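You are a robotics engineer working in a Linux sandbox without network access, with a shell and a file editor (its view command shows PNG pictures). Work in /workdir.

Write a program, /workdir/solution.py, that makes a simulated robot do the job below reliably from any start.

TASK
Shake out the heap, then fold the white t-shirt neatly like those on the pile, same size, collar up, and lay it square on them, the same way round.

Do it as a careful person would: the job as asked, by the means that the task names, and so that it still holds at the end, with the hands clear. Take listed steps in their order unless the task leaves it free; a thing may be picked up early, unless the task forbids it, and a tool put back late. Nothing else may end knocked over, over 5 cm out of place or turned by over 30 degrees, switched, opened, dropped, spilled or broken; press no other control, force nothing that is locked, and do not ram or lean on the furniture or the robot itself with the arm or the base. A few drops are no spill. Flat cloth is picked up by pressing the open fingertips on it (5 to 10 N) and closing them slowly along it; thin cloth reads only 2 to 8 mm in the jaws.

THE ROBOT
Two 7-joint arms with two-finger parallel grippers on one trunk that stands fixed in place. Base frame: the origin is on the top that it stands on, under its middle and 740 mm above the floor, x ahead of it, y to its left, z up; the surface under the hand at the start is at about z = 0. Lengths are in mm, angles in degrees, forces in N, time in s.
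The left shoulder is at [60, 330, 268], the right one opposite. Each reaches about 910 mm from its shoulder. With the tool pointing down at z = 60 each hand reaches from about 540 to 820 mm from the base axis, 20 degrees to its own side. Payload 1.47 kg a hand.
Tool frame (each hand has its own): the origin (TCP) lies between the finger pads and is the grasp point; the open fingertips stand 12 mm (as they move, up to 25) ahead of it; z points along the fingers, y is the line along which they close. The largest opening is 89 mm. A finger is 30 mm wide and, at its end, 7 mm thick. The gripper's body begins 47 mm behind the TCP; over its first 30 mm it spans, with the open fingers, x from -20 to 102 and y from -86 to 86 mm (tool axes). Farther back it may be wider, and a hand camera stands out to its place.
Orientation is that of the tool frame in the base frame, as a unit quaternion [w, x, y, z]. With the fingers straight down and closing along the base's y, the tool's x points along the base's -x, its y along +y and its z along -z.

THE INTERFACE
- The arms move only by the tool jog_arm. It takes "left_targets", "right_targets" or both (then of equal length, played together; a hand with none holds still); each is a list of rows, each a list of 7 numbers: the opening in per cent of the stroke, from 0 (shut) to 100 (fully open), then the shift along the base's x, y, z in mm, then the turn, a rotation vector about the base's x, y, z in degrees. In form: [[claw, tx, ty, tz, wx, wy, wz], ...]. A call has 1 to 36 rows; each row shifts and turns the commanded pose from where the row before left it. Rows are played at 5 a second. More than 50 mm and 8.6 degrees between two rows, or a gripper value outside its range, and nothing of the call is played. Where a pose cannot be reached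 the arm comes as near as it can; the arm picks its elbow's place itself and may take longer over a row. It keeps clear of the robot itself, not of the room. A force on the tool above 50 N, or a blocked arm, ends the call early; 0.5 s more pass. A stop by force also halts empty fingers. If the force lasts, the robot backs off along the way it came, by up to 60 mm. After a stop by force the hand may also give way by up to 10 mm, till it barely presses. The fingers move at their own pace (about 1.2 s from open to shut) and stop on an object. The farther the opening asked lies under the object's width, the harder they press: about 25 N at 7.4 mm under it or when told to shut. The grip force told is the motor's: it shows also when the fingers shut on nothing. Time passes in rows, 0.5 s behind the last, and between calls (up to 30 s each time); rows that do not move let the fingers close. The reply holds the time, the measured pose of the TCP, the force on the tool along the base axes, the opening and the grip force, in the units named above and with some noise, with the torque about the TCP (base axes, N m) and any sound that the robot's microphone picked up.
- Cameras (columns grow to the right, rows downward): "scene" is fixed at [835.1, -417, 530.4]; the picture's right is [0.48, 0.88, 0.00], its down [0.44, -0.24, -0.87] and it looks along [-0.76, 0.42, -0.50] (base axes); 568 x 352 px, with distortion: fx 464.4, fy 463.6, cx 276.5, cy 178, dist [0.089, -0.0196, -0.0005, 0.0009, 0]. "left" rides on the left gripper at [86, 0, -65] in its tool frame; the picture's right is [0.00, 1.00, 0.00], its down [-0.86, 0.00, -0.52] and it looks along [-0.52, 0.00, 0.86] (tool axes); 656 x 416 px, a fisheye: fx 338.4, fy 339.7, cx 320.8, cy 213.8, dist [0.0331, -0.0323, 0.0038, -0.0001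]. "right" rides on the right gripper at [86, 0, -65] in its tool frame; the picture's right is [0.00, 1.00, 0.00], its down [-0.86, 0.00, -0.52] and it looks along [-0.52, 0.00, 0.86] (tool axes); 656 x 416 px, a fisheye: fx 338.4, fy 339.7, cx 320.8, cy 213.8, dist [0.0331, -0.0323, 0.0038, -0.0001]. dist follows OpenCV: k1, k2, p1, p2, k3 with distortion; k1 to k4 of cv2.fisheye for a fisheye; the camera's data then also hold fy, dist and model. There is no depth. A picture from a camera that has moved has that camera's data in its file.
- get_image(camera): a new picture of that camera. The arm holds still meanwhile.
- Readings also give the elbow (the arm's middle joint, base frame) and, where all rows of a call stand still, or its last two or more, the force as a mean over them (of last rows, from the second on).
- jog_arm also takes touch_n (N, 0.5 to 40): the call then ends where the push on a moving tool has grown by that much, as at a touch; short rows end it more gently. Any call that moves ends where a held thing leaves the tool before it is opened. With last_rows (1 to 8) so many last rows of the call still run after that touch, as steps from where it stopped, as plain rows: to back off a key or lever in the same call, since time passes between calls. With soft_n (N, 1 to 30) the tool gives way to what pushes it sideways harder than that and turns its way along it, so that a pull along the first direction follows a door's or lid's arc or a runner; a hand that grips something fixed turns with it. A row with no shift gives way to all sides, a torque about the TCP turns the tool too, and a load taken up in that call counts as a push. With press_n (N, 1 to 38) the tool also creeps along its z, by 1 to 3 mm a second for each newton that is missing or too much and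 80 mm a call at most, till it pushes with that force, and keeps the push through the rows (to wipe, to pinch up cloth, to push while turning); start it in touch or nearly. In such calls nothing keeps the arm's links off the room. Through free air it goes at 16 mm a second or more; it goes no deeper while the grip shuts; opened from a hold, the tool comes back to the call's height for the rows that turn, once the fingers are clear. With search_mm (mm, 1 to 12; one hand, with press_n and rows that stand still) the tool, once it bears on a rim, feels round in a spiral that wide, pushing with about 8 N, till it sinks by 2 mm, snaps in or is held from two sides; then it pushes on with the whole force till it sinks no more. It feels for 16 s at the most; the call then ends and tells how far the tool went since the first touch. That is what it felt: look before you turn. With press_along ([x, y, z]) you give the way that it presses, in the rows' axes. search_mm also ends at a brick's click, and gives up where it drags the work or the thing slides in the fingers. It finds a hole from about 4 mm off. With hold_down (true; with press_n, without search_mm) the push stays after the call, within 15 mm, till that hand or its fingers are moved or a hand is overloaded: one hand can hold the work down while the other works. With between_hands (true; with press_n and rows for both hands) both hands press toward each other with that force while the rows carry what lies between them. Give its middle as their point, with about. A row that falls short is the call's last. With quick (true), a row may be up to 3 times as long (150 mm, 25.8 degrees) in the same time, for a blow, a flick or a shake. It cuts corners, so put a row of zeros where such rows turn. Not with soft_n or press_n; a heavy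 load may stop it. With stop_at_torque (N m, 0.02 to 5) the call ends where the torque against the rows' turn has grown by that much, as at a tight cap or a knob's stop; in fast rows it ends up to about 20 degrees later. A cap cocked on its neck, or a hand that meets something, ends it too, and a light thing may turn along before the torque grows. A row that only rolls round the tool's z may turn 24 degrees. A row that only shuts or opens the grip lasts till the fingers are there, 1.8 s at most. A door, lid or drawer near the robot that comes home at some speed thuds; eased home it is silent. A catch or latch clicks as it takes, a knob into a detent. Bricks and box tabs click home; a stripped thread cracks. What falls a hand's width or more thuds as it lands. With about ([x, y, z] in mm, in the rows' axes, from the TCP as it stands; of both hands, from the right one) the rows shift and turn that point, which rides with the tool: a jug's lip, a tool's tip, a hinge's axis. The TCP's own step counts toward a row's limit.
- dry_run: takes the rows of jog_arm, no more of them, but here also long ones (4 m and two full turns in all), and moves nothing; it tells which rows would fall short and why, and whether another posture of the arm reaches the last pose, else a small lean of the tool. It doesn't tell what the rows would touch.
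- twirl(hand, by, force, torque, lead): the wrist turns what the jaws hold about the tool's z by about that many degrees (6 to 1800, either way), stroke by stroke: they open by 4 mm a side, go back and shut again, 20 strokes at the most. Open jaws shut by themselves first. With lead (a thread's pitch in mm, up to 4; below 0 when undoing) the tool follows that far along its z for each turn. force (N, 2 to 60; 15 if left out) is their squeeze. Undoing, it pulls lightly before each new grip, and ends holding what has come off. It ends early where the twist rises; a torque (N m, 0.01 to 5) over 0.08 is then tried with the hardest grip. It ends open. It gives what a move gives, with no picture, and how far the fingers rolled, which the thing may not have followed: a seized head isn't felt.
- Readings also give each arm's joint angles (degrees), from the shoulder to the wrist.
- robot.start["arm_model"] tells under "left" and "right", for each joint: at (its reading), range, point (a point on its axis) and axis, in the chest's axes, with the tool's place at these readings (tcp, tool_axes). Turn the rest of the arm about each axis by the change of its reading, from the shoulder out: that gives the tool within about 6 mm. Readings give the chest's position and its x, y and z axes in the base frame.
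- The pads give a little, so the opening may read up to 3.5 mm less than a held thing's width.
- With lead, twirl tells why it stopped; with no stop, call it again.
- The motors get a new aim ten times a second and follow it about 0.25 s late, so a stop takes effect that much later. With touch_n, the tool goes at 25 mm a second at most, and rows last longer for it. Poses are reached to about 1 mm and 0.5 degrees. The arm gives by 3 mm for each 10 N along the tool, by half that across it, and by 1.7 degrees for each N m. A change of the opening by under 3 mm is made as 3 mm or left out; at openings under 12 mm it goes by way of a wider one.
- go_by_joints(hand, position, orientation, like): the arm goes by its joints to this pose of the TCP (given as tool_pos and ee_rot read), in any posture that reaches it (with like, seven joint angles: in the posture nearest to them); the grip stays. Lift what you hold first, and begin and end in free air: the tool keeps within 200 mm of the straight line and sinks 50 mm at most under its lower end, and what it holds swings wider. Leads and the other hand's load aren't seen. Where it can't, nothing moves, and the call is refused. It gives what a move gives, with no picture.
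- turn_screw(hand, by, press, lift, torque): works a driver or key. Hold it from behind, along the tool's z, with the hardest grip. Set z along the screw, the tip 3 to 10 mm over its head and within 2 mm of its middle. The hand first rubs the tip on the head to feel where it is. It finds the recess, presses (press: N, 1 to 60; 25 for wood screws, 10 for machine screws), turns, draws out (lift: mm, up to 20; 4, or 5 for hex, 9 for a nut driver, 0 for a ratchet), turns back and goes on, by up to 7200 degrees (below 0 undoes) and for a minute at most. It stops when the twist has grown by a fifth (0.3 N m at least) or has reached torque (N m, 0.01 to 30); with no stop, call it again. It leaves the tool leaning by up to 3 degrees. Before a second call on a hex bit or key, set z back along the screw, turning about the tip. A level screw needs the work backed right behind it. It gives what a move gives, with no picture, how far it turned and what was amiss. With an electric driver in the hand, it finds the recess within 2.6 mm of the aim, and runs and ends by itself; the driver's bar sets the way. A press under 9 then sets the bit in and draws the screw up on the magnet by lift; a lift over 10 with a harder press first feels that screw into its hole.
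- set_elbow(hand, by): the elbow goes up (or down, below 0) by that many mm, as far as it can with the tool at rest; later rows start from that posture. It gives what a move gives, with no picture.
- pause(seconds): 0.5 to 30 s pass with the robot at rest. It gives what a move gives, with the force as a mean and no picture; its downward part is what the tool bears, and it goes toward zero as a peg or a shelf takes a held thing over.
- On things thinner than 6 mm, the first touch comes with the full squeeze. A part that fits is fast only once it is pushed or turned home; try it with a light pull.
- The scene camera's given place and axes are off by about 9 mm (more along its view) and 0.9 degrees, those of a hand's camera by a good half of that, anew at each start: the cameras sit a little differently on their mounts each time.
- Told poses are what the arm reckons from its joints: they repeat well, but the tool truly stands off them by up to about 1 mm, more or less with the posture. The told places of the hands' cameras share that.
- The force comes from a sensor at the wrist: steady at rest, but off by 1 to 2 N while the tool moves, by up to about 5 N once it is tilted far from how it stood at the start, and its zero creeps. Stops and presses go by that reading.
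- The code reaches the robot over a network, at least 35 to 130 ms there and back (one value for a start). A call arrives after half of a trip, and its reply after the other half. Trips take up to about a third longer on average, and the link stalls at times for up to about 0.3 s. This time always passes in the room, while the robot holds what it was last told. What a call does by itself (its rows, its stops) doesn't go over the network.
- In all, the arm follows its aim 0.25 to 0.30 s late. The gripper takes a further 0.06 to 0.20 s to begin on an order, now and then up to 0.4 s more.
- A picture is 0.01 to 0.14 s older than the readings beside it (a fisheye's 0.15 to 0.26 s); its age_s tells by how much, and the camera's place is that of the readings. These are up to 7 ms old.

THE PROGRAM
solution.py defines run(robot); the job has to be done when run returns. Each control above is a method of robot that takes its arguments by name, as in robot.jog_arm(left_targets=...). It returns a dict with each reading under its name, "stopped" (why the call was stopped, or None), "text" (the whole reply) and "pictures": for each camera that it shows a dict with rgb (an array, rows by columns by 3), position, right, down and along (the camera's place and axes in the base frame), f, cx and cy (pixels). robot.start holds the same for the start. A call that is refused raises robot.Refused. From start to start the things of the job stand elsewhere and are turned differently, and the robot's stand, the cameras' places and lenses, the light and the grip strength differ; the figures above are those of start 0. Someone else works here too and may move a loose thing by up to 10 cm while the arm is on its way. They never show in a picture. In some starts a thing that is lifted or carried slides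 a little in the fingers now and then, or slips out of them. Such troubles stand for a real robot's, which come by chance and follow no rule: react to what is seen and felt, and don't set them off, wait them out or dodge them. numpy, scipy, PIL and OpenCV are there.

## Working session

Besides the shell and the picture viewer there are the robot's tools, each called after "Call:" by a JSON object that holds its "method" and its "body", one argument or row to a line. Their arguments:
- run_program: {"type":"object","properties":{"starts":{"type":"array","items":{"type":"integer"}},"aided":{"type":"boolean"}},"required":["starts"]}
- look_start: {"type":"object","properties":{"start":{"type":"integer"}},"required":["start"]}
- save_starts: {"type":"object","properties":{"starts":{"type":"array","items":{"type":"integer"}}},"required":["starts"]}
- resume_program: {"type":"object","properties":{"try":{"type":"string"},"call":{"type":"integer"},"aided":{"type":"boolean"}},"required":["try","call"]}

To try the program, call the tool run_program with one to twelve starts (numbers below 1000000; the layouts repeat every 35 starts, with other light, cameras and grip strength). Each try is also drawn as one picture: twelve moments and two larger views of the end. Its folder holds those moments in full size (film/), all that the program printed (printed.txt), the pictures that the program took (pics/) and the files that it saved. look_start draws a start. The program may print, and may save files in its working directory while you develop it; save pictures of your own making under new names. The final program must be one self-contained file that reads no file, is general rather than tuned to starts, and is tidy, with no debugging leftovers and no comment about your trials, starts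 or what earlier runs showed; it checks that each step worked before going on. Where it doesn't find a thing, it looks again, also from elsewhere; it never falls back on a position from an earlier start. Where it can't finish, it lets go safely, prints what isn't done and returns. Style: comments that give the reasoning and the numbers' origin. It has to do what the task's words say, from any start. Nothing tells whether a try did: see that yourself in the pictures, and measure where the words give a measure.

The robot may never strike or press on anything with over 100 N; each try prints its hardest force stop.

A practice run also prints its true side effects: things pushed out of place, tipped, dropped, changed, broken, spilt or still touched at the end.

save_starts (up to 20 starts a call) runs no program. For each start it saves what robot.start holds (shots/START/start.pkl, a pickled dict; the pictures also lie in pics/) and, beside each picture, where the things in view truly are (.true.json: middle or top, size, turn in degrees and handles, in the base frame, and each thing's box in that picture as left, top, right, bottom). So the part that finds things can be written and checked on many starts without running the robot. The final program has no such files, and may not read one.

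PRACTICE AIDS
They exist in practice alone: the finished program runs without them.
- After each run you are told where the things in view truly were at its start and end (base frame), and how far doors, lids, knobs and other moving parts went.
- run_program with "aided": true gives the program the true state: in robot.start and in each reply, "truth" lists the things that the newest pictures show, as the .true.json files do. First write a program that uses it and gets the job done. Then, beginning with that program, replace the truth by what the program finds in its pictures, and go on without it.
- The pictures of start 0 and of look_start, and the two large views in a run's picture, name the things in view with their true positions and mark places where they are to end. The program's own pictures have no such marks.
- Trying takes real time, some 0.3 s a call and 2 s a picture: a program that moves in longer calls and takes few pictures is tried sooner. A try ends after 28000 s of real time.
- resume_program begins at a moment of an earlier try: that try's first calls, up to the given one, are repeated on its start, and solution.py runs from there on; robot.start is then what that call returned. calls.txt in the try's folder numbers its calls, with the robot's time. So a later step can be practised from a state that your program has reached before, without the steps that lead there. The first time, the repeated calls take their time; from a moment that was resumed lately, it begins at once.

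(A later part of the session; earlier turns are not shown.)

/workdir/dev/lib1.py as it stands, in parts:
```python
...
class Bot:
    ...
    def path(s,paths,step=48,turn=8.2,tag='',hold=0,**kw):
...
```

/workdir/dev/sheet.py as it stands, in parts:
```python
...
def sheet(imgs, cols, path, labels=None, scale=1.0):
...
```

```bash
cd /workdir && ls -la . src dev runs | head -120
```

```text
.:
total 52
drwxr-xr-x  9 agent agent  4096 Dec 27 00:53 .
drwxr-xr-x 22 root  root   4096 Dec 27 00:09 ..
drwxr-xr-x  2 agent agent  4096 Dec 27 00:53 dev
drwxr-xr-x  2 agent agent  4096 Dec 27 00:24 out
drwxr-xr-x  2 agent agent  4096 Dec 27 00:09 pics
drwxr-xr-x 26 agent agent  4096 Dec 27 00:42 runs
drwxr-xr-x 40 agent agent  4096 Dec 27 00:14 shots
-rw-r--r--  1 agent agent 11468 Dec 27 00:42 solution.py
drwxr-xr-x  2 agent agent  4096 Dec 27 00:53 src
drwxr-xr-x  3 agent agent  4096 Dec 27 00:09 start0

dev:
total 68
drwxr-xr-x 2 agent agent 4096 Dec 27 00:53 .
drwxr-xr-x 9 agent agent 4096 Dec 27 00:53 ..
-rw-r--r-- 1 agent agent 1789 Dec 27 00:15 cam.py
-rw-r--r-- 1 agent agent  605 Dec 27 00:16 e1.py
-rw-r--r-- 1 agent agent 1199 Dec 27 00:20 e2.py
-rw-r--r-- 1 agent agent 1973 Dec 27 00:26 e3.py
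-rw-r--r-- 1 agent agent 1673 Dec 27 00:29 e4.py
-rw-r--r-- 1 agent agent  275 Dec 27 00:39 e5.py
-rw-r--r-- 1 agent agent 2474 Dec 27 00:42 e6.py
-rw-r--r-- 1 agent agent 1159 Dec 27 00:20 kin.py
-rw-r--r-- 1 agent agent 3913 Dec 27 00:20 lib0.py
-rw-r--r-- 1 agent agent 5236 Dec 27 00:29 lib1.py
-rw-r--r-- 1 agent agent  641 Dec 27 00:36 ov.py
-rw-r--r-- 1 agent agent  579 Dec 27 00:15 sheet.py
-rw-r--r-- 1 agent agent 1010 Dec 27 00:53 tk.py
-rw-r--r-- 1 agent agent 3758 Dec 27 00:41 vis1.py

runs:
total 104
drwxr-xr-x 26 agent agent 4096 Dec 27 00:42 .
drwxr-xr-x  9 agent agent 4096 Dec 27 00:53 ..
drwxr-xr-x  3 agent agent 4096 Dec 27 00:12 002_start1
drwxr-xr-x  4 agent agent 4096 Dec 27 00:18 004_start10
drwxr-xr-x  4 agent agent 4096 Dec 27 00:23 005_start10
drwxr-xr-x  4 agent agent 4096 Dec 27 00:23 005_start11
drwxr-xr-x  4 agent agent 4096 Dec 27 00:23 005_start19
drwxr-xr-x  4 agent agent 4096 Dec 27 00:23 005_start35
drwxr-xr-x  4 agent agent 4096 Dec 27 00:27 006_start10
drwxr-xr-x  4 agent agent 4096 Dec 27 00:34 007_start10
drwxr-xr-x  4 agent agent 4096 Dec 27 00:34 007_start11
drwxr-xr-x  4 agent agent 4096 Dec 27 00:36 007_start19
drwxr-xr-x  4 agent agent 4096 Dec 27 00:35 007_start35
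drwxr-xr-x  4 agent agent 4096 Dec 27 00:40 008_start0
drwxr-xr-x  4 agent agent 4096 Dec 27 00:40 008_start16
drwxr-xr-x  4 agent agent 4096 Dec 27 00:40 008_start22
drwxr-xr-x  4 agent agent 4096 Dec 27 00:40 008_start23
drwxr-xr-x  4 agent agent 4096 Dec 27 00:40 008_start27
drwxr-xr-x  4 agent agent 4096 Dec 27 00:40 008_start28
drwxr-xr-x  4 agent agent 4096 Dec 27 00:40 008_start30
drwxr-xr-x  4 agent agent 4096 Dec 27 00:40 008_start33
drwxr-xr-x  4 agent agent 4096 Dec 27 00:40 008_start4
drwxr-xr-x  4 agent agent 4096 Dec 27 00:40 008_start6
drwxr-xr-x  4 agent agent 4096 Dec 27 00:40 008_start7
drwxr-xr-x  4 agent agent 4096 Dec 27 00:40 008_start8
drwxr-xr-x  4 agent agent 4096 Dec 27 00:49 009_start11

src:
total 20
drwxr-xr-x 2 agent agent 4096 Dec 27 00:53 .
drwxr-xr-x 9 agent agent 4096 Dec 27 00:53 ..
-rw-r--r-- 1 agent agent  849 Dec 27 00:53 10_base.py
-rw-r--r-- 1 agent agent 6186 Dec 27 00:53 40_model.py
```

```bash
cd /workdir && cat src/10_base.py src/40_model.py
```

```text
import numpy as np
import cv2
from scipy import ndimage as ndi
from scipy.optimize import least_squares
from scipy.spatial.transform import Rotation

HANDS = ("left", "right")
OTHER = {"left": "right", "right": "left"}


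class Trouble(Exception):
    """A step did not work; the shirt may be in any state and has to be looked at again."""


class GiveUp(Exception):
    """The job cannot be finished."""


def way(angle):
    """Unit vector on the table for an angle in degrees."""
    a = np.radians(angle)
    return np.stack([np.cos(a), np.sin(a)], -1)


def angle_of(v):
    v = np.asarray(v)
    return np.degrees(np.arctan2(v[..., 1], v[..., 0]))


def wrap(angle, period=360):
    return (angle + period / 2) % period - period / 2


def norm(v):
    return np.linalg.norm(v, axis=-1)


def unit(v):
    return v / (norm(v)[..., None] + 1e-9)


# ---------------------------------------------------------------- the arms, as a model
# A pose is [x, y, z, yaw, lean_x, lean_y]. At yaw 0 the jaws close along y and the camera
# sits on the -x side; the lean tips the fingers toward +x and +y by so many degrees.

SHOULDER = {"left": np.array([60.0, 330.0, 268.0]), "right": np.array([60.0, -330.0, 268.0])}
# Link lengths from robot.start["arm_model"]: shoulder to elbow, elbow to wrist, and from
# the wrist along and across the tool to the TCP. The wrist's roll axis stands 12.7 degrees
# off the line from the elbow.
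UPPER_ARM, FOREARM, TOOL_ALONG, TOOL_ACROSS, FOREARM_KINK = 297.7, 351.2, 247.0, 76.0, 12.7
WRIST_RANGE = (150.0, 635.0)    # from the shoulder; the joints end at about 130 and 649
ROLL_RANGE = 150.0              # the last joint ends at 175; near that the elbow swings wide
MAST_RADIUS = 40.0              # the post between the arms
BEHIND = -115.0                 # nothing is known of the room behind the robot's own feet
# Balls that cover an arm: upper arm (3), forearm (4), wrist (3), gripper (3), camera, fingers.
BALL_RADII = np.array([65, 65, 62, 60, 55, 52, 52, 50, 46, 44, 44, 42, 42, 26, 24], float)


def rotation(pose):
    pose = np.asarray(pose, float)
    zero = np.zeros_like(pose[..., 0])
    lean = Rotation.from_rotvec(np.stack([pose[..., 5], -pose[..., 4], zero], -1), degrees=True)
    yaw = Rotation.from_rotvec(np.stack([zero, zero, pose[..., 3]], -1), degrees=True)
    return lean * yaw * Rotation.from_quat([0, 1, 0, 0])


def heading(hand, point):
    return angle_of(np.asarray(point)[..., :2] - SHOULDER[hand][:2])


def arm_shape(hand, poses):
    """The covering balls for each pose (elbow up, as the arm prefers) and the reach to spare."""
    axes = rotation(poses).as_matrix()
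    tcp, tool = poses[:, :3], axes[:, :, 2]
    shoulder, up = SHOULDER[hand], np.array([0.0, 0.0, 1.0])
    out = unit((tcp - TOOL_ALONG * tool - shoulder) * [1, 1, 0])
    across = unit(np.cross(np.cross(out, up), tool))
    for _ in range(2):          # the wrist's offset turns with the forearm, so go round twice
        wrist = tcp - TOOL_ALONG * tool - TOOL_ACROSS * across
        to_wrist = wrist - shoulder
        span = norm(to_wrist)
        along = to_wrist / span[:, None]
        side = unit(np.cross(out, up))
        foot = np.clip((span ** 2 + UPPER_ARM ** 2 - FOREARM ** 2) / (2 * span), -UPPER_ARM, UPPER_ARM)
        rise = np.sqrt(UPPER_ARM ** 2 - foot ** 2)
        elbow = shoulder + foot[:, None] * along + rise[:, None] * unit(np.cross(side, along))
        forearm = unit(wrist - elbow)
        roll_axis = forearm - np.tan(np.radians(FOREARM_KINK)) * np.cross(side, forearm)
        across = unit(unit(roll_axis - np.sum(roll_axis * tool, 1)[:, None] * tool) + 0.5 * across)
    flange, body = tcp - TOOL_ALONG * tool, tcp - 88 * tool
    balls = np.stack(
        [shoulder + (elbow - shoulder) * k for k in (0.3, 0.65, 1)]
        + [elbow + (wrist - elbow) * k for k in (0.25, 0.5, 0.75, 1)]
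        + [flange, tcp - 190 * tool, tcp - 140 * tool]
        + [body, body + 42 * axes[:, :, 1], body - 42 * axes[:, :, 1]]
        + [tcp + 90 * axes[:, :, 0] - 70 * tool, tcp - 20 * tool], 1)
    roll = np.abs(poses[:, 3] - 180 - angle_of(out))
    spare = np.minimum.reduce([span - WRIST_RANGE[0], WRIST_RANGE[1] - span,
                               np.sum(to_wrist * out, 1) - 60, 3 * (ROLL_RANGE - roll)])
    return balls, spare


def room_for(hand, poses, room):
    """Least gap (mm) of one arm to its own limits, the robot's fixed parts and the room."""
    balls, spare = arm_shape(hand, poses)
    flat, height = balls[..., :2], balls[..., 2]
    gaps = [norm(flat) - MAST_RADIUS, balls[..., 0] - BEHIND, room.gap(flat, height)]
    for side in HANDS:
        over = np.maximum(height - SHOULDER[side][2], 0)
        column = np.hypot(norm(flat - SHOULDER[side][:2]), over) - 60
        if side == hand:
            column[:, :7] = np.inf          # the arm itself grows out of this one
        gaps.append(column)
    gap = (np.minimum.reduce(gaps) - BALL_RADII).min(1)
    over_table = (height - BALL_RADII)[:, :-1].min(1)
    return np.minimum.reduce([gap, spare + 10, over_table]), balls


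def clearance(tracks, room):
    """Least gap along the tracks of the two hands; a track of one pose is a hand at rest."""
    gaps, balls = zip(*(room_for(hand, tracks[hand], room) for hand in HANDS))
    between = norm(balls[0][:, :, None] - balls[1][:, None]) - BALL_RADII[:, None] - BALL_RADII
    moving = [gap.min() for gap in gaps if len(gap) > 1]
    return min(moving + [between.min()])


def eased(hand, pose, room):
    """The pose, leaning toward or away from the shoulder as little as gives the arm room."""
    pose = np.array(pose, float)
    extra = np.arange(-50, 75, 5.0)
    poses = np.repeat(pose[None], len(extra), 0)
    poses[:, 4:] += extra[:, None] * way(heading(hand, pose))
    gap = room_for(hand, poses, room)[0]
    return poses[np.argmax(np.minimum(gap, 20) - 0.3 * np.abs(extra))]


def yaws_for(hand, point, closing):
    """The hand's yaws that close the jaws along this direction, the easiest first."""
    middle = heading(hand, point) + 180
    off = wrap(closing - 90 - middle, 180)
    return [middle + k for k in (off, off - 180 * np.sign(off)) if abs(k) < ROLL_RANGE]


def tracks_through(start, stops, step=48.0):
    """Rows for both hands from their start poses through the stops ({hand: pose} each)."""
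    now = {hand: np.array(start[hand], float) for hand in HANDS}
    tracks = {hand: [now[hand]] for hand in HANDS}
    moved = {hand for stop in stops for hand in stop}
    for stop in stops:
        change = {hand: np.asarray(stop.get(hand, now[hand]), float) - now[hand] for hand in moved}
        # a row may shift by 50 mm and turn by 8.6 degrees
        count = max(max(norm(d[:3]) / step, norm(d[3:]) / 7.5) for d in change.values())
        count = max(1, int(np.ceil(count)))
        for hand, d in change.items():
            tracks[hand] += [now[hand] + d * k / count for k in range(1, count + 1)]
            now[hand] = now[hand] + d
    return {hand: np.array(track) for hand, track in tracks.items()}
```

```bash
cd /workdir && cat dev/lib1.py dev/vis1.py
```

```text
import numpy as np, cv2, time, pickle, json
from scipy.spatial.transform import Rotation as Rot
DOWN=Rot.from_quat([0,1,0,0])
SH={'left':np.array([60,330.]),'right':np.array([60,-330.])}
HANDS=('left','right')
def rot_of(q):
    "q=[x,y,z,yaw,leanx,leany]; lean: fingers point toward +x/+y by so many degrees"
    return Rot.from_rotvec([q[5],-q[4],0],degrees=True)*Rot.from_euler('z',q[3],degrees=True)*DOWN
def az(d): return np.degrees(np.arctan2(d[1],d[0]))
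def uv(a): return np.array([np.cos(np.radians(a)),np.sin(np.radians(a))])
def heading(h,p): return az(np.array(p[:2])-SH[h])
def yaw_for(h,p,close_az,pref=None):
    mid=heading(h,p)+180 if pref is None else pref
    return mid+(close_az-90-mid+90)%180-90
def white(r): return [t for t in r['truth'] if 'white' in t['name']][0]
class Bot:
    def __init__(s,robot,q=None):
        s.r=robot; s.last=robot.start; s.claw={h:(100. if s.last[h+'_width']>20 else 0.) for h in HANDS}; s.t0=time.time(); s.f=open('log.txt','w'); s.W=None; s.q={}; s.calls=0
        if 'truth' in s.last: s.W=white(s.last)
        for h in HANDS:
            R=s.rot(h); z=R.apply([0,0,1]); ang=np.degrees(np.arccos(np.clip(-z[2],-1,1))); l=z[:2]/(np.linalg.norm(z[:2])+1e-9)*ang
            x=(Rot.from_rotvec([l[1],-l[0],0],degrees=True).inv()*R).apply([-1,0,0]); mid=heading(h,s.pos(h))+180
            s.q[h]=np.array([*s.pos(h),mid+(az(x)-mid+180)%360-180,*l])
    def say(s,*a): print(*a,file=s.f,flush=True)
    def pos(s,h): return np.array(s.last[h+'_tool_pos'],float)
    def rot(s,h):
        w,x,y,z=s.last[h+'_ee_rot']; return Rot.from_quat([x,y,z,w])
    def note(s,r,tag):
        s.calls+=1
        s.last={**s.last,**r}
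        r=s.last
        if 'truth' in r:
            try: s.W=white(r)
            except IndexError: pass
        i=lambda v:str([round(x) for x in v]).replace(' ','')
        s.say(f"{s.calls} [{time.time()-s.t0:4.0f}] t={r['time']:.1f} {tag} L{i(r['left_tool_pos'])} w{r['left_width']} F{i(r['left_contact_force'])} e{i(r['left_elbow'])} R{i(r['right_tool_pos'])} w{r['right_width']} F{i(r['right_contact_force'])} e{i(r['right_elbow'])} {r['stopped'] or ''}",*[l for l in r['text'].split('\n') if 'out of reach' in l])
        if s.W and tag.startswith(('pic','T')): s.say('      own',[i(c) for c in s.W['own_corners']],'neck',i(s.W['neck']),'open',s.W['lies_open'],'top',s.W['top_z'])
    def home(s):
        for h in HANDS:
            s.note(s.r.go_by_joints(hand=h,position=[400,SH[h][1],400],orientation=[0,1,0,0],like=[0,0,0,90,0,90,0]),'home')
            s.q[h]=np.array([400,SH[h][1],400,180,0,0.])
    def jog(s,rows,tag='',**kw):
        n=len(next(iter(rows.values())))
        for i in range(0,n,36):
            s.note(s.r.jog_arm(**{h+'_targets':[list(map(float,x)) for x in v[i:i+36]] for h,v in rows.items()},**kw),tag)
            if s.last['stopped']: break
        return s.last
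    def path(s,paths,step=48,turn=8.2,tag='',hold=0,**kw):
        cur={h:s.q[h].copy() for h in paths}; rows={h:[] for h in paths}; R={h:s.rot(h) for h in paths}
        for h in paths: cur[h][:3]=s.pos(h)
        for k in range(len(next(iter(paths.values())))):
            tg={h:np.array(list(paths[h][k])+list(cur[h][len(paths[h][k]):]),float) for h in paths}
            n=max(1,int(np.ceil(max(max(np.linalg.norm((tg[h]-cur[h])[:3])/step,np.linalg.norm((tg[h]-cur[h])[3:])/turn) for h in paths))))
            while True:
                new={}; ok=True
                for h in paths:
                    new[h]=[]; R0=R[h]
                    for j in range(1,n+1):
                        R1=rot_of(cur[h]+(tg[h]-cur[h])*j/n); w=(R1*R0.inv()).as_rotvec(degrees=True); R0=R1
                        ok&=np.linalg.norm(w)<turn+0.35; new[h].append([s.claw[h],*((tg[h]-cur[h])[:3]/n),*w])
                if ok or n>100: break
                n+=1
            for h in paths: rows[h]+=new[h]; cur[h]=tg[h]; R[h]=rot_of(tg[h])
        for h in paths: rows[h]+=[[s.claw[h],0,0,0,0,0,0]]*hold; s.q[h]=cur[h]
        return s.jog(rows,tag,**kw)
    def grip(s,hs,c,n=1,**kw):
        rows={}
        for h in hs:
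            rows[h]=[[x,0,0,0,0,0,0] for x in np.linspace(s.claw[h],c,n+1)[1:]]; s.claw[h]=c
        return s.jog(rows,'grip',**kw)
    def look(s,c,tag=''):
        r=s.r.get_image(camera=c); s.note(r,'pic '+c+' '+tag)
        return r['pictures'][c]
    def pinch(s,T,op=50,n=2,force=7,z=34):
        "T: hand -> (xy, close_az[, yaw pref[, lean]])"
        P={}
        for h,t in T.items():
            s.claw[h]=op; y=yaw_for(h,t[0],t[1],t[2] if len(t)>2 else None); l=t[3] if len(t)>3 else (0,0)
            P[h]=[[*t[0],160,y,*l],[*t[0],z,y,*l]]
        s.path(P,tag='approach')
        s.jog({h:[[op,0,0,0,0,0,0]]*4 for h in T},'press',press_n=force)
        s.grip(list(T),0,n=n,press_n=force)
    def park(s,hs=HANDS): s.path({h:[[*s.pos(h)[:2],max(150,s.pos(h)[2])],[380,SH[h][1]*1.3,400,180,0,0]] for h in hs},tag='park')
    def overview(s,h='left',y=30):
        for k in HANDS: s.claw[k]=100
        o='right' if h=='left' else 'left'
        s.path({h:[[*s.pos(h)[:2],max(150,s.pos(h)[2])],[330,y,640,180,38,0]],o:[[*s.pos(o)[:2],max(150,s.pos(o)[2])],[380,SH[o][1]*1.5,400,180,0,0]]},tag='view')
        return s.look(h,'over')
from scipy import ndimage as ndi
X0,Y0,RES,NX,NY=-100.,-900.,2.,500,900
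GX,GY=np.meshgrid(X0+RES*np.arange(NX),Y0+RES*np.arange(NY),indexing='ij')
def project(p,P):
    D=np.asarray(P,float)-p['position']; x,y,z=D@p['right'],D@p['down'],D@p['along']; k=p['dist']
    r=np.hypot(x,y)+1e-9; t=np.arctan2(r,z); t2=t*t
    td=np.where(t<1.12,t*(1+t2*(k[0]+t2*(k[1]+t2*(k[2]+t2*k[3])))),50)
    return np.stack([p['f']*x/r*td+p['cx'],p['fy']*y/r*td+p['cy']],-1)
def topview(p,z=0):
    m=project(p,np.stack([GX,GY,np.full(GX.shape,z)],-1)).astype(np.float32)
    im=cv2.remap(p['rgb'],m[...,0],m[...,1],cv2.INTER_CUBIC).astype(np.float32)
    return im,(m[...,0]>2)&(m[...,0]<653)&(m[...,1]>2)&(m[...,1]<400)
def cell(P): return np.stack([(np.asarray(P)[...,1]-Y0)/RES,(np.asarray(P)[...,0]-X0)/RES],-1)
def whiteness(im,ok,region):
    L=np.log(cv2.GaussianBlur(im,(0,0),0.8).clip(1)+4)
    a,b=(GX-350)/400,GY/500
    B=np.stack([np.ones_like(a),a,b,a*a,a*b,b*b],-1)
    s=(slice(None,None,4),)*2; sel=(ok&region)[s]; A,l=B[s][sel],L[s][sel]
    g=l.mean(1); chroma=l[:,0]-l[:,2]
    keep=(g<np.percentile(g,60))&(g>np.percentile(g,8))&(abs(chroma-np.median(chroma))<0.1)
    for tol in (0.2,0.12,0.09,0.08):
        c=np.linalg.lstsq(A[keep],l[keep],rcond=None)[0]; keep=(abs(l-A@c)<tol).all(1)
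    return L-B@c
def shirt_mask(p,z=5):
    im,ok=topview(p,z)
    region=(GX>150)&(GX<560)&(GY>-270)&(GY<360)
    R=whiteness(im,ok,region); W=R.min(2)
    thr=0.5*np.median(W[region&(W>0.25)])
    m=(W>thr)&ok&(GX>125)
    blue=(R[...,2]-R[...,0]>0.3)&ok
    m=ndi.binary_opening(m,iterations=1)
    lab,n=ndi.label(m); k=np.argmax(ndi.sum(region,lab,range(1,n+1)))+1
    m=ndi.binary_fill_holes(ndi.binary_closing(lab==k,iterations=2))
    return m,blue&m,im
HALF=np.array([[0,3],[55,0],[160,30],[243,82],[205,168],[164,150],[164,452],[0,452]],float)
OUTLINE=np.vstack([HALF,HALF[::-1]*[-1,1]])
class Pose:
    "origin = middle of top edge; e = down the shirt; s = sideways"
    def __init__(s,o,ang): s.o=np.array(o,float); s.ang=ang; s.e=uv(ang); s.s=uv(ang+90)
    def at(s,u,v): return s.o+np.multiply.outer(u,s.s)+np.multiply.outer(v,s.e)
    def uv(s,P): D=np.asarray(P)-s.o; return D@s.s,D@s.e
def fit_shirt(m):
    k=3; small=cv2.resize(m.astype(np.float32),None,fx=1/k,fy=1/k,interpolation=cv2.INTER_AREA); best=(-1e9,)
    N=55
    for ang in range(0,360,3):
        P=Pose(-230*uv(ang),ang); T=np.zeros((2*N+1,2*N+1),np.float32)
        px=lambda Q:np.round((P.at(Q[:,0],Q[:,1])[:,::-1]/(k*RES)+N)*16).astype(np.int32)
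        cv2.fillPoly(T,[px(OUTLINE)],0.8,shift=4)
        cv2.fillPoly(T,[px(np.array([[-164,100],[164,100],[164,452],[-164,452.]]))],1.0,shift=4)
        S=cv2.filter2D(small-0.25,-1,T,borderType=cv2.BORDER_CONSTANT); i,j=np.unravel_index(S.argmax(),S.shape)
        if S[i,j]>best[0]: best=(S[i,j],ang,np.array([X0+RES*(k*i+1),Y0+RES*(k*j+1)]))
    return Pose(best[2]-230*uv(best[1]),best[1])
def profile(m,P,us,vs):
    U,V=np.meshgrid(us,vs); c=cell(P.o+U[...,None]*P.s+V[...,None]*P.e).astype(np.float32)
    return cv2.remap(m.astype(np.float32),c[...,0],c[...,1],cv2.INTER_LINEAR)>0.5
def refine(m,P,v0=210,v1=400):
    us=np.arange(-300,301.); 
    for _ in range(2):
        vs=np.arange(v0,v1,5.); M=profile(m,P,us,vs); ok=M.any(1)
        lo=us[M.argmax(1)][ok]; hi=us[::-1][M[:,::-1].argmax(1)][ok]
        a,b=np.polyfit(vs[ok],(lo+hi)/2,1); P=Pose(P.at(b,0),P.ang+np.degrees(np.arctan(a)))
    return P,np.median(hi-lo)
def edge_v(m,P,u,top=True):
    vs=np.arange(-100,560.); M=profile(m,P,np.array([u-8,u,u+8]),vs).sum(1)>=2
    return vs[M][0] if top else vs[M][-1]
def edge_u(m,P,v,side):
    us=np.arange(-320,321.); M=profile(m,P,us,np.array([v-8,v,v+8])).sum(0)>=2
    return us[M][-1] if side>0 else us[M][0]
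```

```bash
cd /workdir && cat dev/e4.py dev/e6.py dev/ov.py dev/cam.py dev/sheet.py; cat runs/007_start11/calls.txt | cut -c1-150; ls runs/007_start11/pics
```

```text
def sides(a,c):
    return {'left':a,'right':c} if a[1]>c[1] else {'left':c,'right':a}
def lay(b,span,L,yc=30):
    yl,yr=yc+span/2,yc-span/2
    def both(x,z,lx,k=0): return {'left':[x,yl-k,z,yaw['left'],lx,0],'right':[x,yr+k,z,yaw['right'],lx,0]}
    yaw={h:yaw_for(h,[0,0],0,b.q[h][3]) for h in HANDS}
    yaw=b.yawgoal
    def go(seq,**kw): b.path({h:[q[h] for q in seq] for h in HANDS},**kw)
    b.path({h:[[*b.pos(h)[:2],120]] for h in HANDS})
    go([both(420,L+80,15,25)],tag='T lift')
    go([both(420,L+80,15,0)],tag='T spread',step=10)
    b.jog({h:[[0,80,0,0,0,0,0],[0,0,0,0,0,0,0],[0,-80,0,0,0,0,0],[0,0,0,0,0,0,0]]*2 for h in HANDS},'T shake',quick=True)
    b.look('scene')
    go([both(230,L+20,-25),both(230,L-40,-25),both(570,45,-25),both(590,35,-25)],tag='T lay')
    b.grip(HANDS,50)
def run(robot):
    b=Bot(robot); b.home()
    W=b.W; c=np.array(W['centre']); oc=np.array(W['own_corners'])
    k=2; d=oc[k,:2]-c[:2]; d/=np.linalg.norm(d)
    b.pinch({'left':(oc[k,:2]-15*d,az(d))})
    y=b.q['left'][3]
    b.path({'left':[[*b.pos('left')[:2],150],[400,-150,620,y,25,-35],[380,-150,520,y,20,-25],[380,260,40,y,0,0]]},tag='T strip')
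    b.grip(['left'],50); b.overview()
    for (i,j,span,L) in ((2,3,455,400),(0,1,305,440)):
        oc=np.array(b.W['own_corners']); c=np.array(b.W['centre'])
        S=sides(oc[i],oc[j]); T={}; b.yawgoal={}
        for h in HANDS:
            d=S[h][:2]-c[:2]; d/=np.linalg.norm(d); T[h]=(S[h][:2]-18*d,az(d))
        b.pinch(T)
        for h,out in (('left',90),('right',-90)):
            turn=(out-T[h][1]+180)%360-180
            b.yawgoal[h]=b.q[h][3]+turn
        lay(b,span,L); b.overview()
    b.say('done')
def view(b):
    for k in HANDS: b.claw[k]=100
    b.path({h:[[*b.pos(h)[:2],max(130,b.pos(h)[2])],q] for h,q in (('left',[350,30,630,180,31,0]),('right',[380,-420,560,180,20,0]))},tag='view')
    m,blue,im=shirt_mask(b.look('left','over')); return m
def flap(b,h,P,u,v,f):
    s=np.sign(u); p0=P.at(u,v); p1=P.at(s*(2*f-abs(u)),v); d=abs(u)-f; out=s*P.s
    b.pinch({h:(p0,az(out))},n=1); y=b.q[h][3]
    b.path({h:[[*(p0+(p1-p0)*0.2),25+0.45*d,y,0,0],[*(p0+(p1-p0)*0.5),25+0.75*d,y,*(10*out)],[*(p0+(p1-p0)*0.8),30+0.45*d,y,*(25*out)],[*p1,38,y,*(35*out)]]},tag='T fold',step=35)
    b.grip([h],30)
    b.path({h:[[*(p1-35*out),80],[*(p1-45*out),150]]},tag='T off')
def run(robot):
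    b=Bot(robot)
    m=view(b); P,w=refine(m,fit_shirt(m),220,380)
    T={}
    for u in (-140,140):
        p=P.at(u,edge_v(m,P,u)+13); T['left' if p[1]>P.o[1] else 'right']=(p,P.ang)
    span=np.linalg.norm(T['left'][0]-T['right'][0])-10
    b.pinch(T,n=1); yaw={h:yaw_for(h,[0,0],0,b.q[h][3]) for h in HANDS}; yc=30
    def both(x,z,lx,k=0): return {'left':[x,yc+span/2-k,z,yaw['left'],lx,0],'right':[x,yc-span/2+k,z,yaw['right'],lx,0]}
    def go(seq,**kw): b.path({h:[q[h] for q in seq] for h in HANDS},**kw)
    go([both(300,250,0,10),both(400,530,10,0)],tag='T lift')
    b.jog({h:[[0,60,0,0,0,0,0],[0,0,0,0,0,0,0],[0,-60,0,0,0,0,0],[0,0,0,0,0,0,0]]*1 for h in HANDS},'T shake',quick=True)
    go([both(150,500,-30),both(150,480,-30),both(200,420,-30),both(560,60,-35),both(590,33,-35)],tag='T lay')
    b.grip(HANDS,35)
    b.path({h:[[*(b.pos(h)[:2]+[35,0]),80]] for h in HANDS})
    m=view(b); P,w=refine(m,fit_shirt(m),220,380); v0=edge_v(m,P,0); P=Pose(P.at(0,v0),P.ang); L=edge_v(m,P,0,False)
    b.say('pose',P.o,P.ang,'w',w,'L',L)
    f=108
    for side in (1,-1):
        own='left' if (side*P.s)[1]>0 else 'right'; other='right' if own=='left' else 'left'
        vs=np.arange(60,125,5); us=np.array([abs(edge_u(m,P,v,side)) for v in vs]); k=np.argmax(us)
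        flap(b,own,P,side*(us[k]-14),vs[k],f)
        view(b)
        flap(b,other,P,edge_u(m,P,L-45,side)-side*13,L-45,f)
        m=view(b)
    T={}
    for u in (-82,82):
        p=P.at(u,edge_v(m,P,u)+13); T['left' if p[1]>P.o[1] else 'right']=(p,P.ang)
    b.pinch(T,n=1); d=232; e=P.e
    b.path({h:[[*(T[h][0]+e*2*d*a),z,b.q[h][3],*(-l*e)] for a,z,l in ((0.2,25+0.45*d,0),(0.5,25+0.8*d,0),(0.8,35+0.45*d,5),(0.98,50,10))] for h in HANDS},tag='T half',step=35)
    b.grip(HANDS,35)
    view(b)
    b.say('done')
import sys,glob; sys.path.insert(0,'dev')
from sheet import *; from cam import *
def ov(pat,out='out/a.png',cols=4,res=2,cam='left',box=(50,750,-450,500)):
    ims=[];lab=[]
    for r in sorted(glob.glob(pat)):
        for f in sorted(glob.glob(r+'/pics/*.png')):
            if 'scene' in f or f.split('/')[-1].startswith('000'): continue
            p=load(f)
            if p['position'][2]<450: continue
            im,ok=top(p,*box,res=res); ims.append(grid(im,*box,res=res)[:,:,::-1]); lab.append(r.split('start')[-1]+':'+f.split('/')[-1][:3])
    sheet(ims,cols,out,lab)
if __name__=='__main__': ov(sys.argv[1],cols=int(sys.argv[2]))
import numpy as np, cv2, json, pickle
def load(png):
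    d=json.load(open(png[:-4]+'.json')); d['rgb']=cv2.imread(png)[:,:,::-1].copy()
    for k in ['position','right','down','along','dist']: d[k]=np.array(d[k],float)
    return d
def project(p,P):
    P=np.asarray(P,float); D=P-np.asarray(p['position'])
    x,y,z=D@np.asarray(p['right']),D@np.asarray(p['down']),D@np.asarray(p['along'])
    k=p['dist']
    if p['model']=='fisheye':
        r=np.hypot(x,y)+1e-9; t=np.arctan2(r,z); t2=t*t
        td=t*(1+t2*(k[0]+t2*(k[1]+t2*(k[2]+t2*k[3]))))
        u,v=x/r*td,y/r*td; ok=t<1.15
    else:
        zz=np.maximum(z,1e-3); a,b=x/zz,y/zz; r2=a*a+b*b; s=1+r2*(k[0]+r2*(k[1]+r2*k[4]))
        u=a*s+2*k[2]*a*b+k[3]*(r2+2*a*a); v=b*s+k[2]*(r2+2*b*b)+2*k[3]*a*b; ok=(z>0)&(r2<1)
    return np.stack([np.where(ok,p['f']*u+p['cx'],-1e4),np.where(ok,p['fy']*v+p['cy'],-1e4)],-1)
def top(p,x0=-200,x1=900,y0=-900,y1=900,res=2,z=0):
    # rows: x increasing downward, cols: y increasing to right (as hand cameras)
    X,Y=np.meshgrid(np.arange(x0,x1,res),np.arange(y0,y1,res),indexing='ij')
    uv=project(p,np.stack([X,Y,np.full(X.shape,z)],-1)).astype(np.float32)
    im=cv2.remap(p['rgb'],uv[...,0],uv[...,1],cv2.INTER_LINEAR)
    h,w=p['rgb'].shape[:2]
    ok=(uv[...,0]>=0)&(uv[...,0]<w-1)&(uv[...,1]>=0)&(uv[...,1]<h-1)
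    return im,ok
def grid(im,x0=-200,x1=900,y0=-900,y1=900,res=2,step=100):
    im=im.copy()
    for x in range(-(-x0//step)*step,x1,step):
        cv2.putText(im,str(x),(2,int((x-x0)/res)),0,0.35,(255,255,0),1)
        for y in range(-(-y0//step)*step,y1,step):
            cv2.circle(im,(int((y-y0)/res),int((x-x0)/res)),1,(255,255,0),-1)
    for y in range(-(-y0//step)*step,y1,step): cv2.putText(im,str(y),(int((y-y0)/res)-10,10),0,0.35,(255,255,0),1)
    return im
import sys, cv2, numpy as np, json, pickle
def sheet(imgs, cols, path, labels=None, scale=1.0):
    h=max(i.shape[0] for i in imgs); w=max(i.shape[1] for i in imgs)
    rows=(len(imgs)+cols-1)//cols
    S=np.zeros((rows*h,cols*w,3),np.uint8)
    for k,i in enumerate(imgs):
        if i.ndim==2: i=np.dstack([i]*3)
        r,c=divmod(k,cols); S[r*h:r*h+i.shape[0],c*w:c*w+i.shape[1]]=i
        if labels: cv2.putText(S,str(labels[k]),(c*w+5,r*h+22),0,0.7,(0,255,255),2)
    if scale!=1: S=cv2.resize(S,None,fx=scale,fy=scale,interpolation=cv2.INTER_AREA)
    cv2.imwrite(path,S)
1 3.5 s go_by_joints
2 7.0 s go_by_joints
3 10.0 s jog_arm
4 11.4 s jog_arm
5 18.0 s jog_arm
6 24.9 s jog_arm
7 26.3 s jog_arm
8 29.9 s jog_arm
9 29.9 s get_image
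10 33.7 s jog_arm
11 35.0 s jog_arm
12 37.4 s jog_arm
13 38.4 s jog_arm
14 40.6 s jog_arm
15 41.8 s jog_arm
16 44.0 s jog_arm
17 44.0 s get_image
18 48.2 s jog_arm
19 49.8 s jog_arm
20 54.4 s jog_arm
21 54.4 s get_image
22 58.6 s jog_arm
23 60.2 s jog_arm
24 67.0 s jog_arm
25 68.1 s jog_arm
26 71.3 s jog_arm
27 73.0 s jog_arm
28 75.2 s jog_arm
29 75.2 s get_image
30 79.6 s jog_arm
31 81.7 s jog_arm
32 87.5 s jog_arm
33 87.5 s get_image
000_left.json
000_left.png
000_right.json
000_right.png
000_scene.json
000_scene.png
012_left.json
012_left.png
023_scene.json
023_scene.png
028_left.json
028_left.png
039_scene.json
039_scene.png
045_left.json
045_left.png
```

View /workdir/runs/007_start11/film.png

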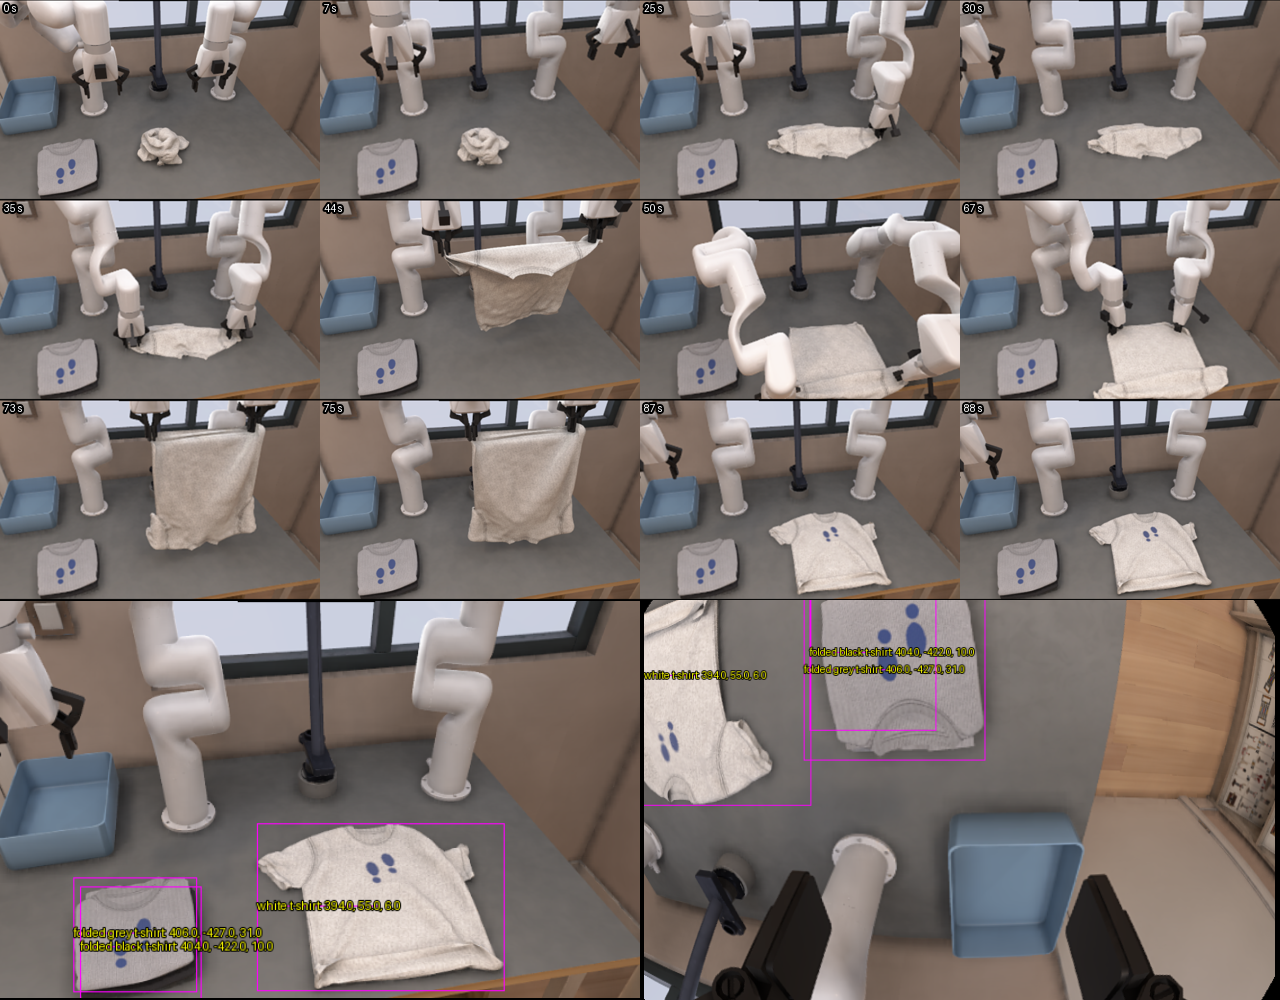

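```bash
cd /workdir && for r in runs/008_*; do echo $r $(ls $r/pics | grep png | tr '\n' ' '); done; cat dev/e5.py; python3 - <<'E'
import sys,glob; sys.path.insert(0,'dev')
from sheet import *; from cam import *
ims=[];lab=[]
for s in (0,22):
    for f in sorted(glob.glob(f'runs/008_start{s}/pics/*.png')):
        if 'scene' in f or f.split('/')[-1].startswith('000'): continue
        ims.append(cv2.imread(f)); lab.append(f'{s}'+f[-13:-4])
for s in (6,28):
    for c in ('left','right'):
        ims.append(cv2.imread(f'shots/{s}/pics/000_{c}.png')); lab.append(f'{s}{c}')
sheet(ims,2,'out/a.png',lab,scale=0.8)
E
```

```text
runs/008_start0 000_left.png 000_right.png 000_scene.png 003_left.png 004_right.png
runs/008_start16 000_left.png 000_right.png 000_scene.png 003_left.png 004_right.png
runs/008_start22 000_left.png 000_right.png 000_scene.png 003_left.png 004_right.png
runs/008_start23 000_left.png 000_right.png 000_scene.png 002_left.png 003_right.png
runs/008_start27 000_left.png 000_right.png 000_scene.png 002_left.png 003_right.png
runs/008_start28 000_left.png 000_right.png 000_scene.png 002_left.png 003_right.png
runs/008_start30 000_left.png 000_right.png 000_scene.png 002_left.png 003_right.png
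runs/008_start33 000_left.png 000_right.png 000_scene.png 002_left.png 003_right.png
runs/008_start4 000_left.png 000_right.png 000_scene.png 002_left.png 003_right.png
runs/008_start6 000_left.png 000_right.png 000_scene.png 002_left.png 003_right.png
runs/008_start7 000_left.png 000_right.png 000_scene.png 003_left.png 004_right.png
runs/008_start8 000_left.png 000_right.png 000_scene.png 003_left.png 004_right.png
def run(robot):
    b=Bot(robot)
    b.q['left'][3]=0; b.q['right'][3]=360
    b.path({'left':[[350,230,450,120,10,0],[340,190,630,180,28,0]],'right':[[350,-190,450,240,10,0],[340,-190,630,180,28,0]]},tag='view')
    b.look('left'); b.look('right')
    b.say(b.last['text'])
```

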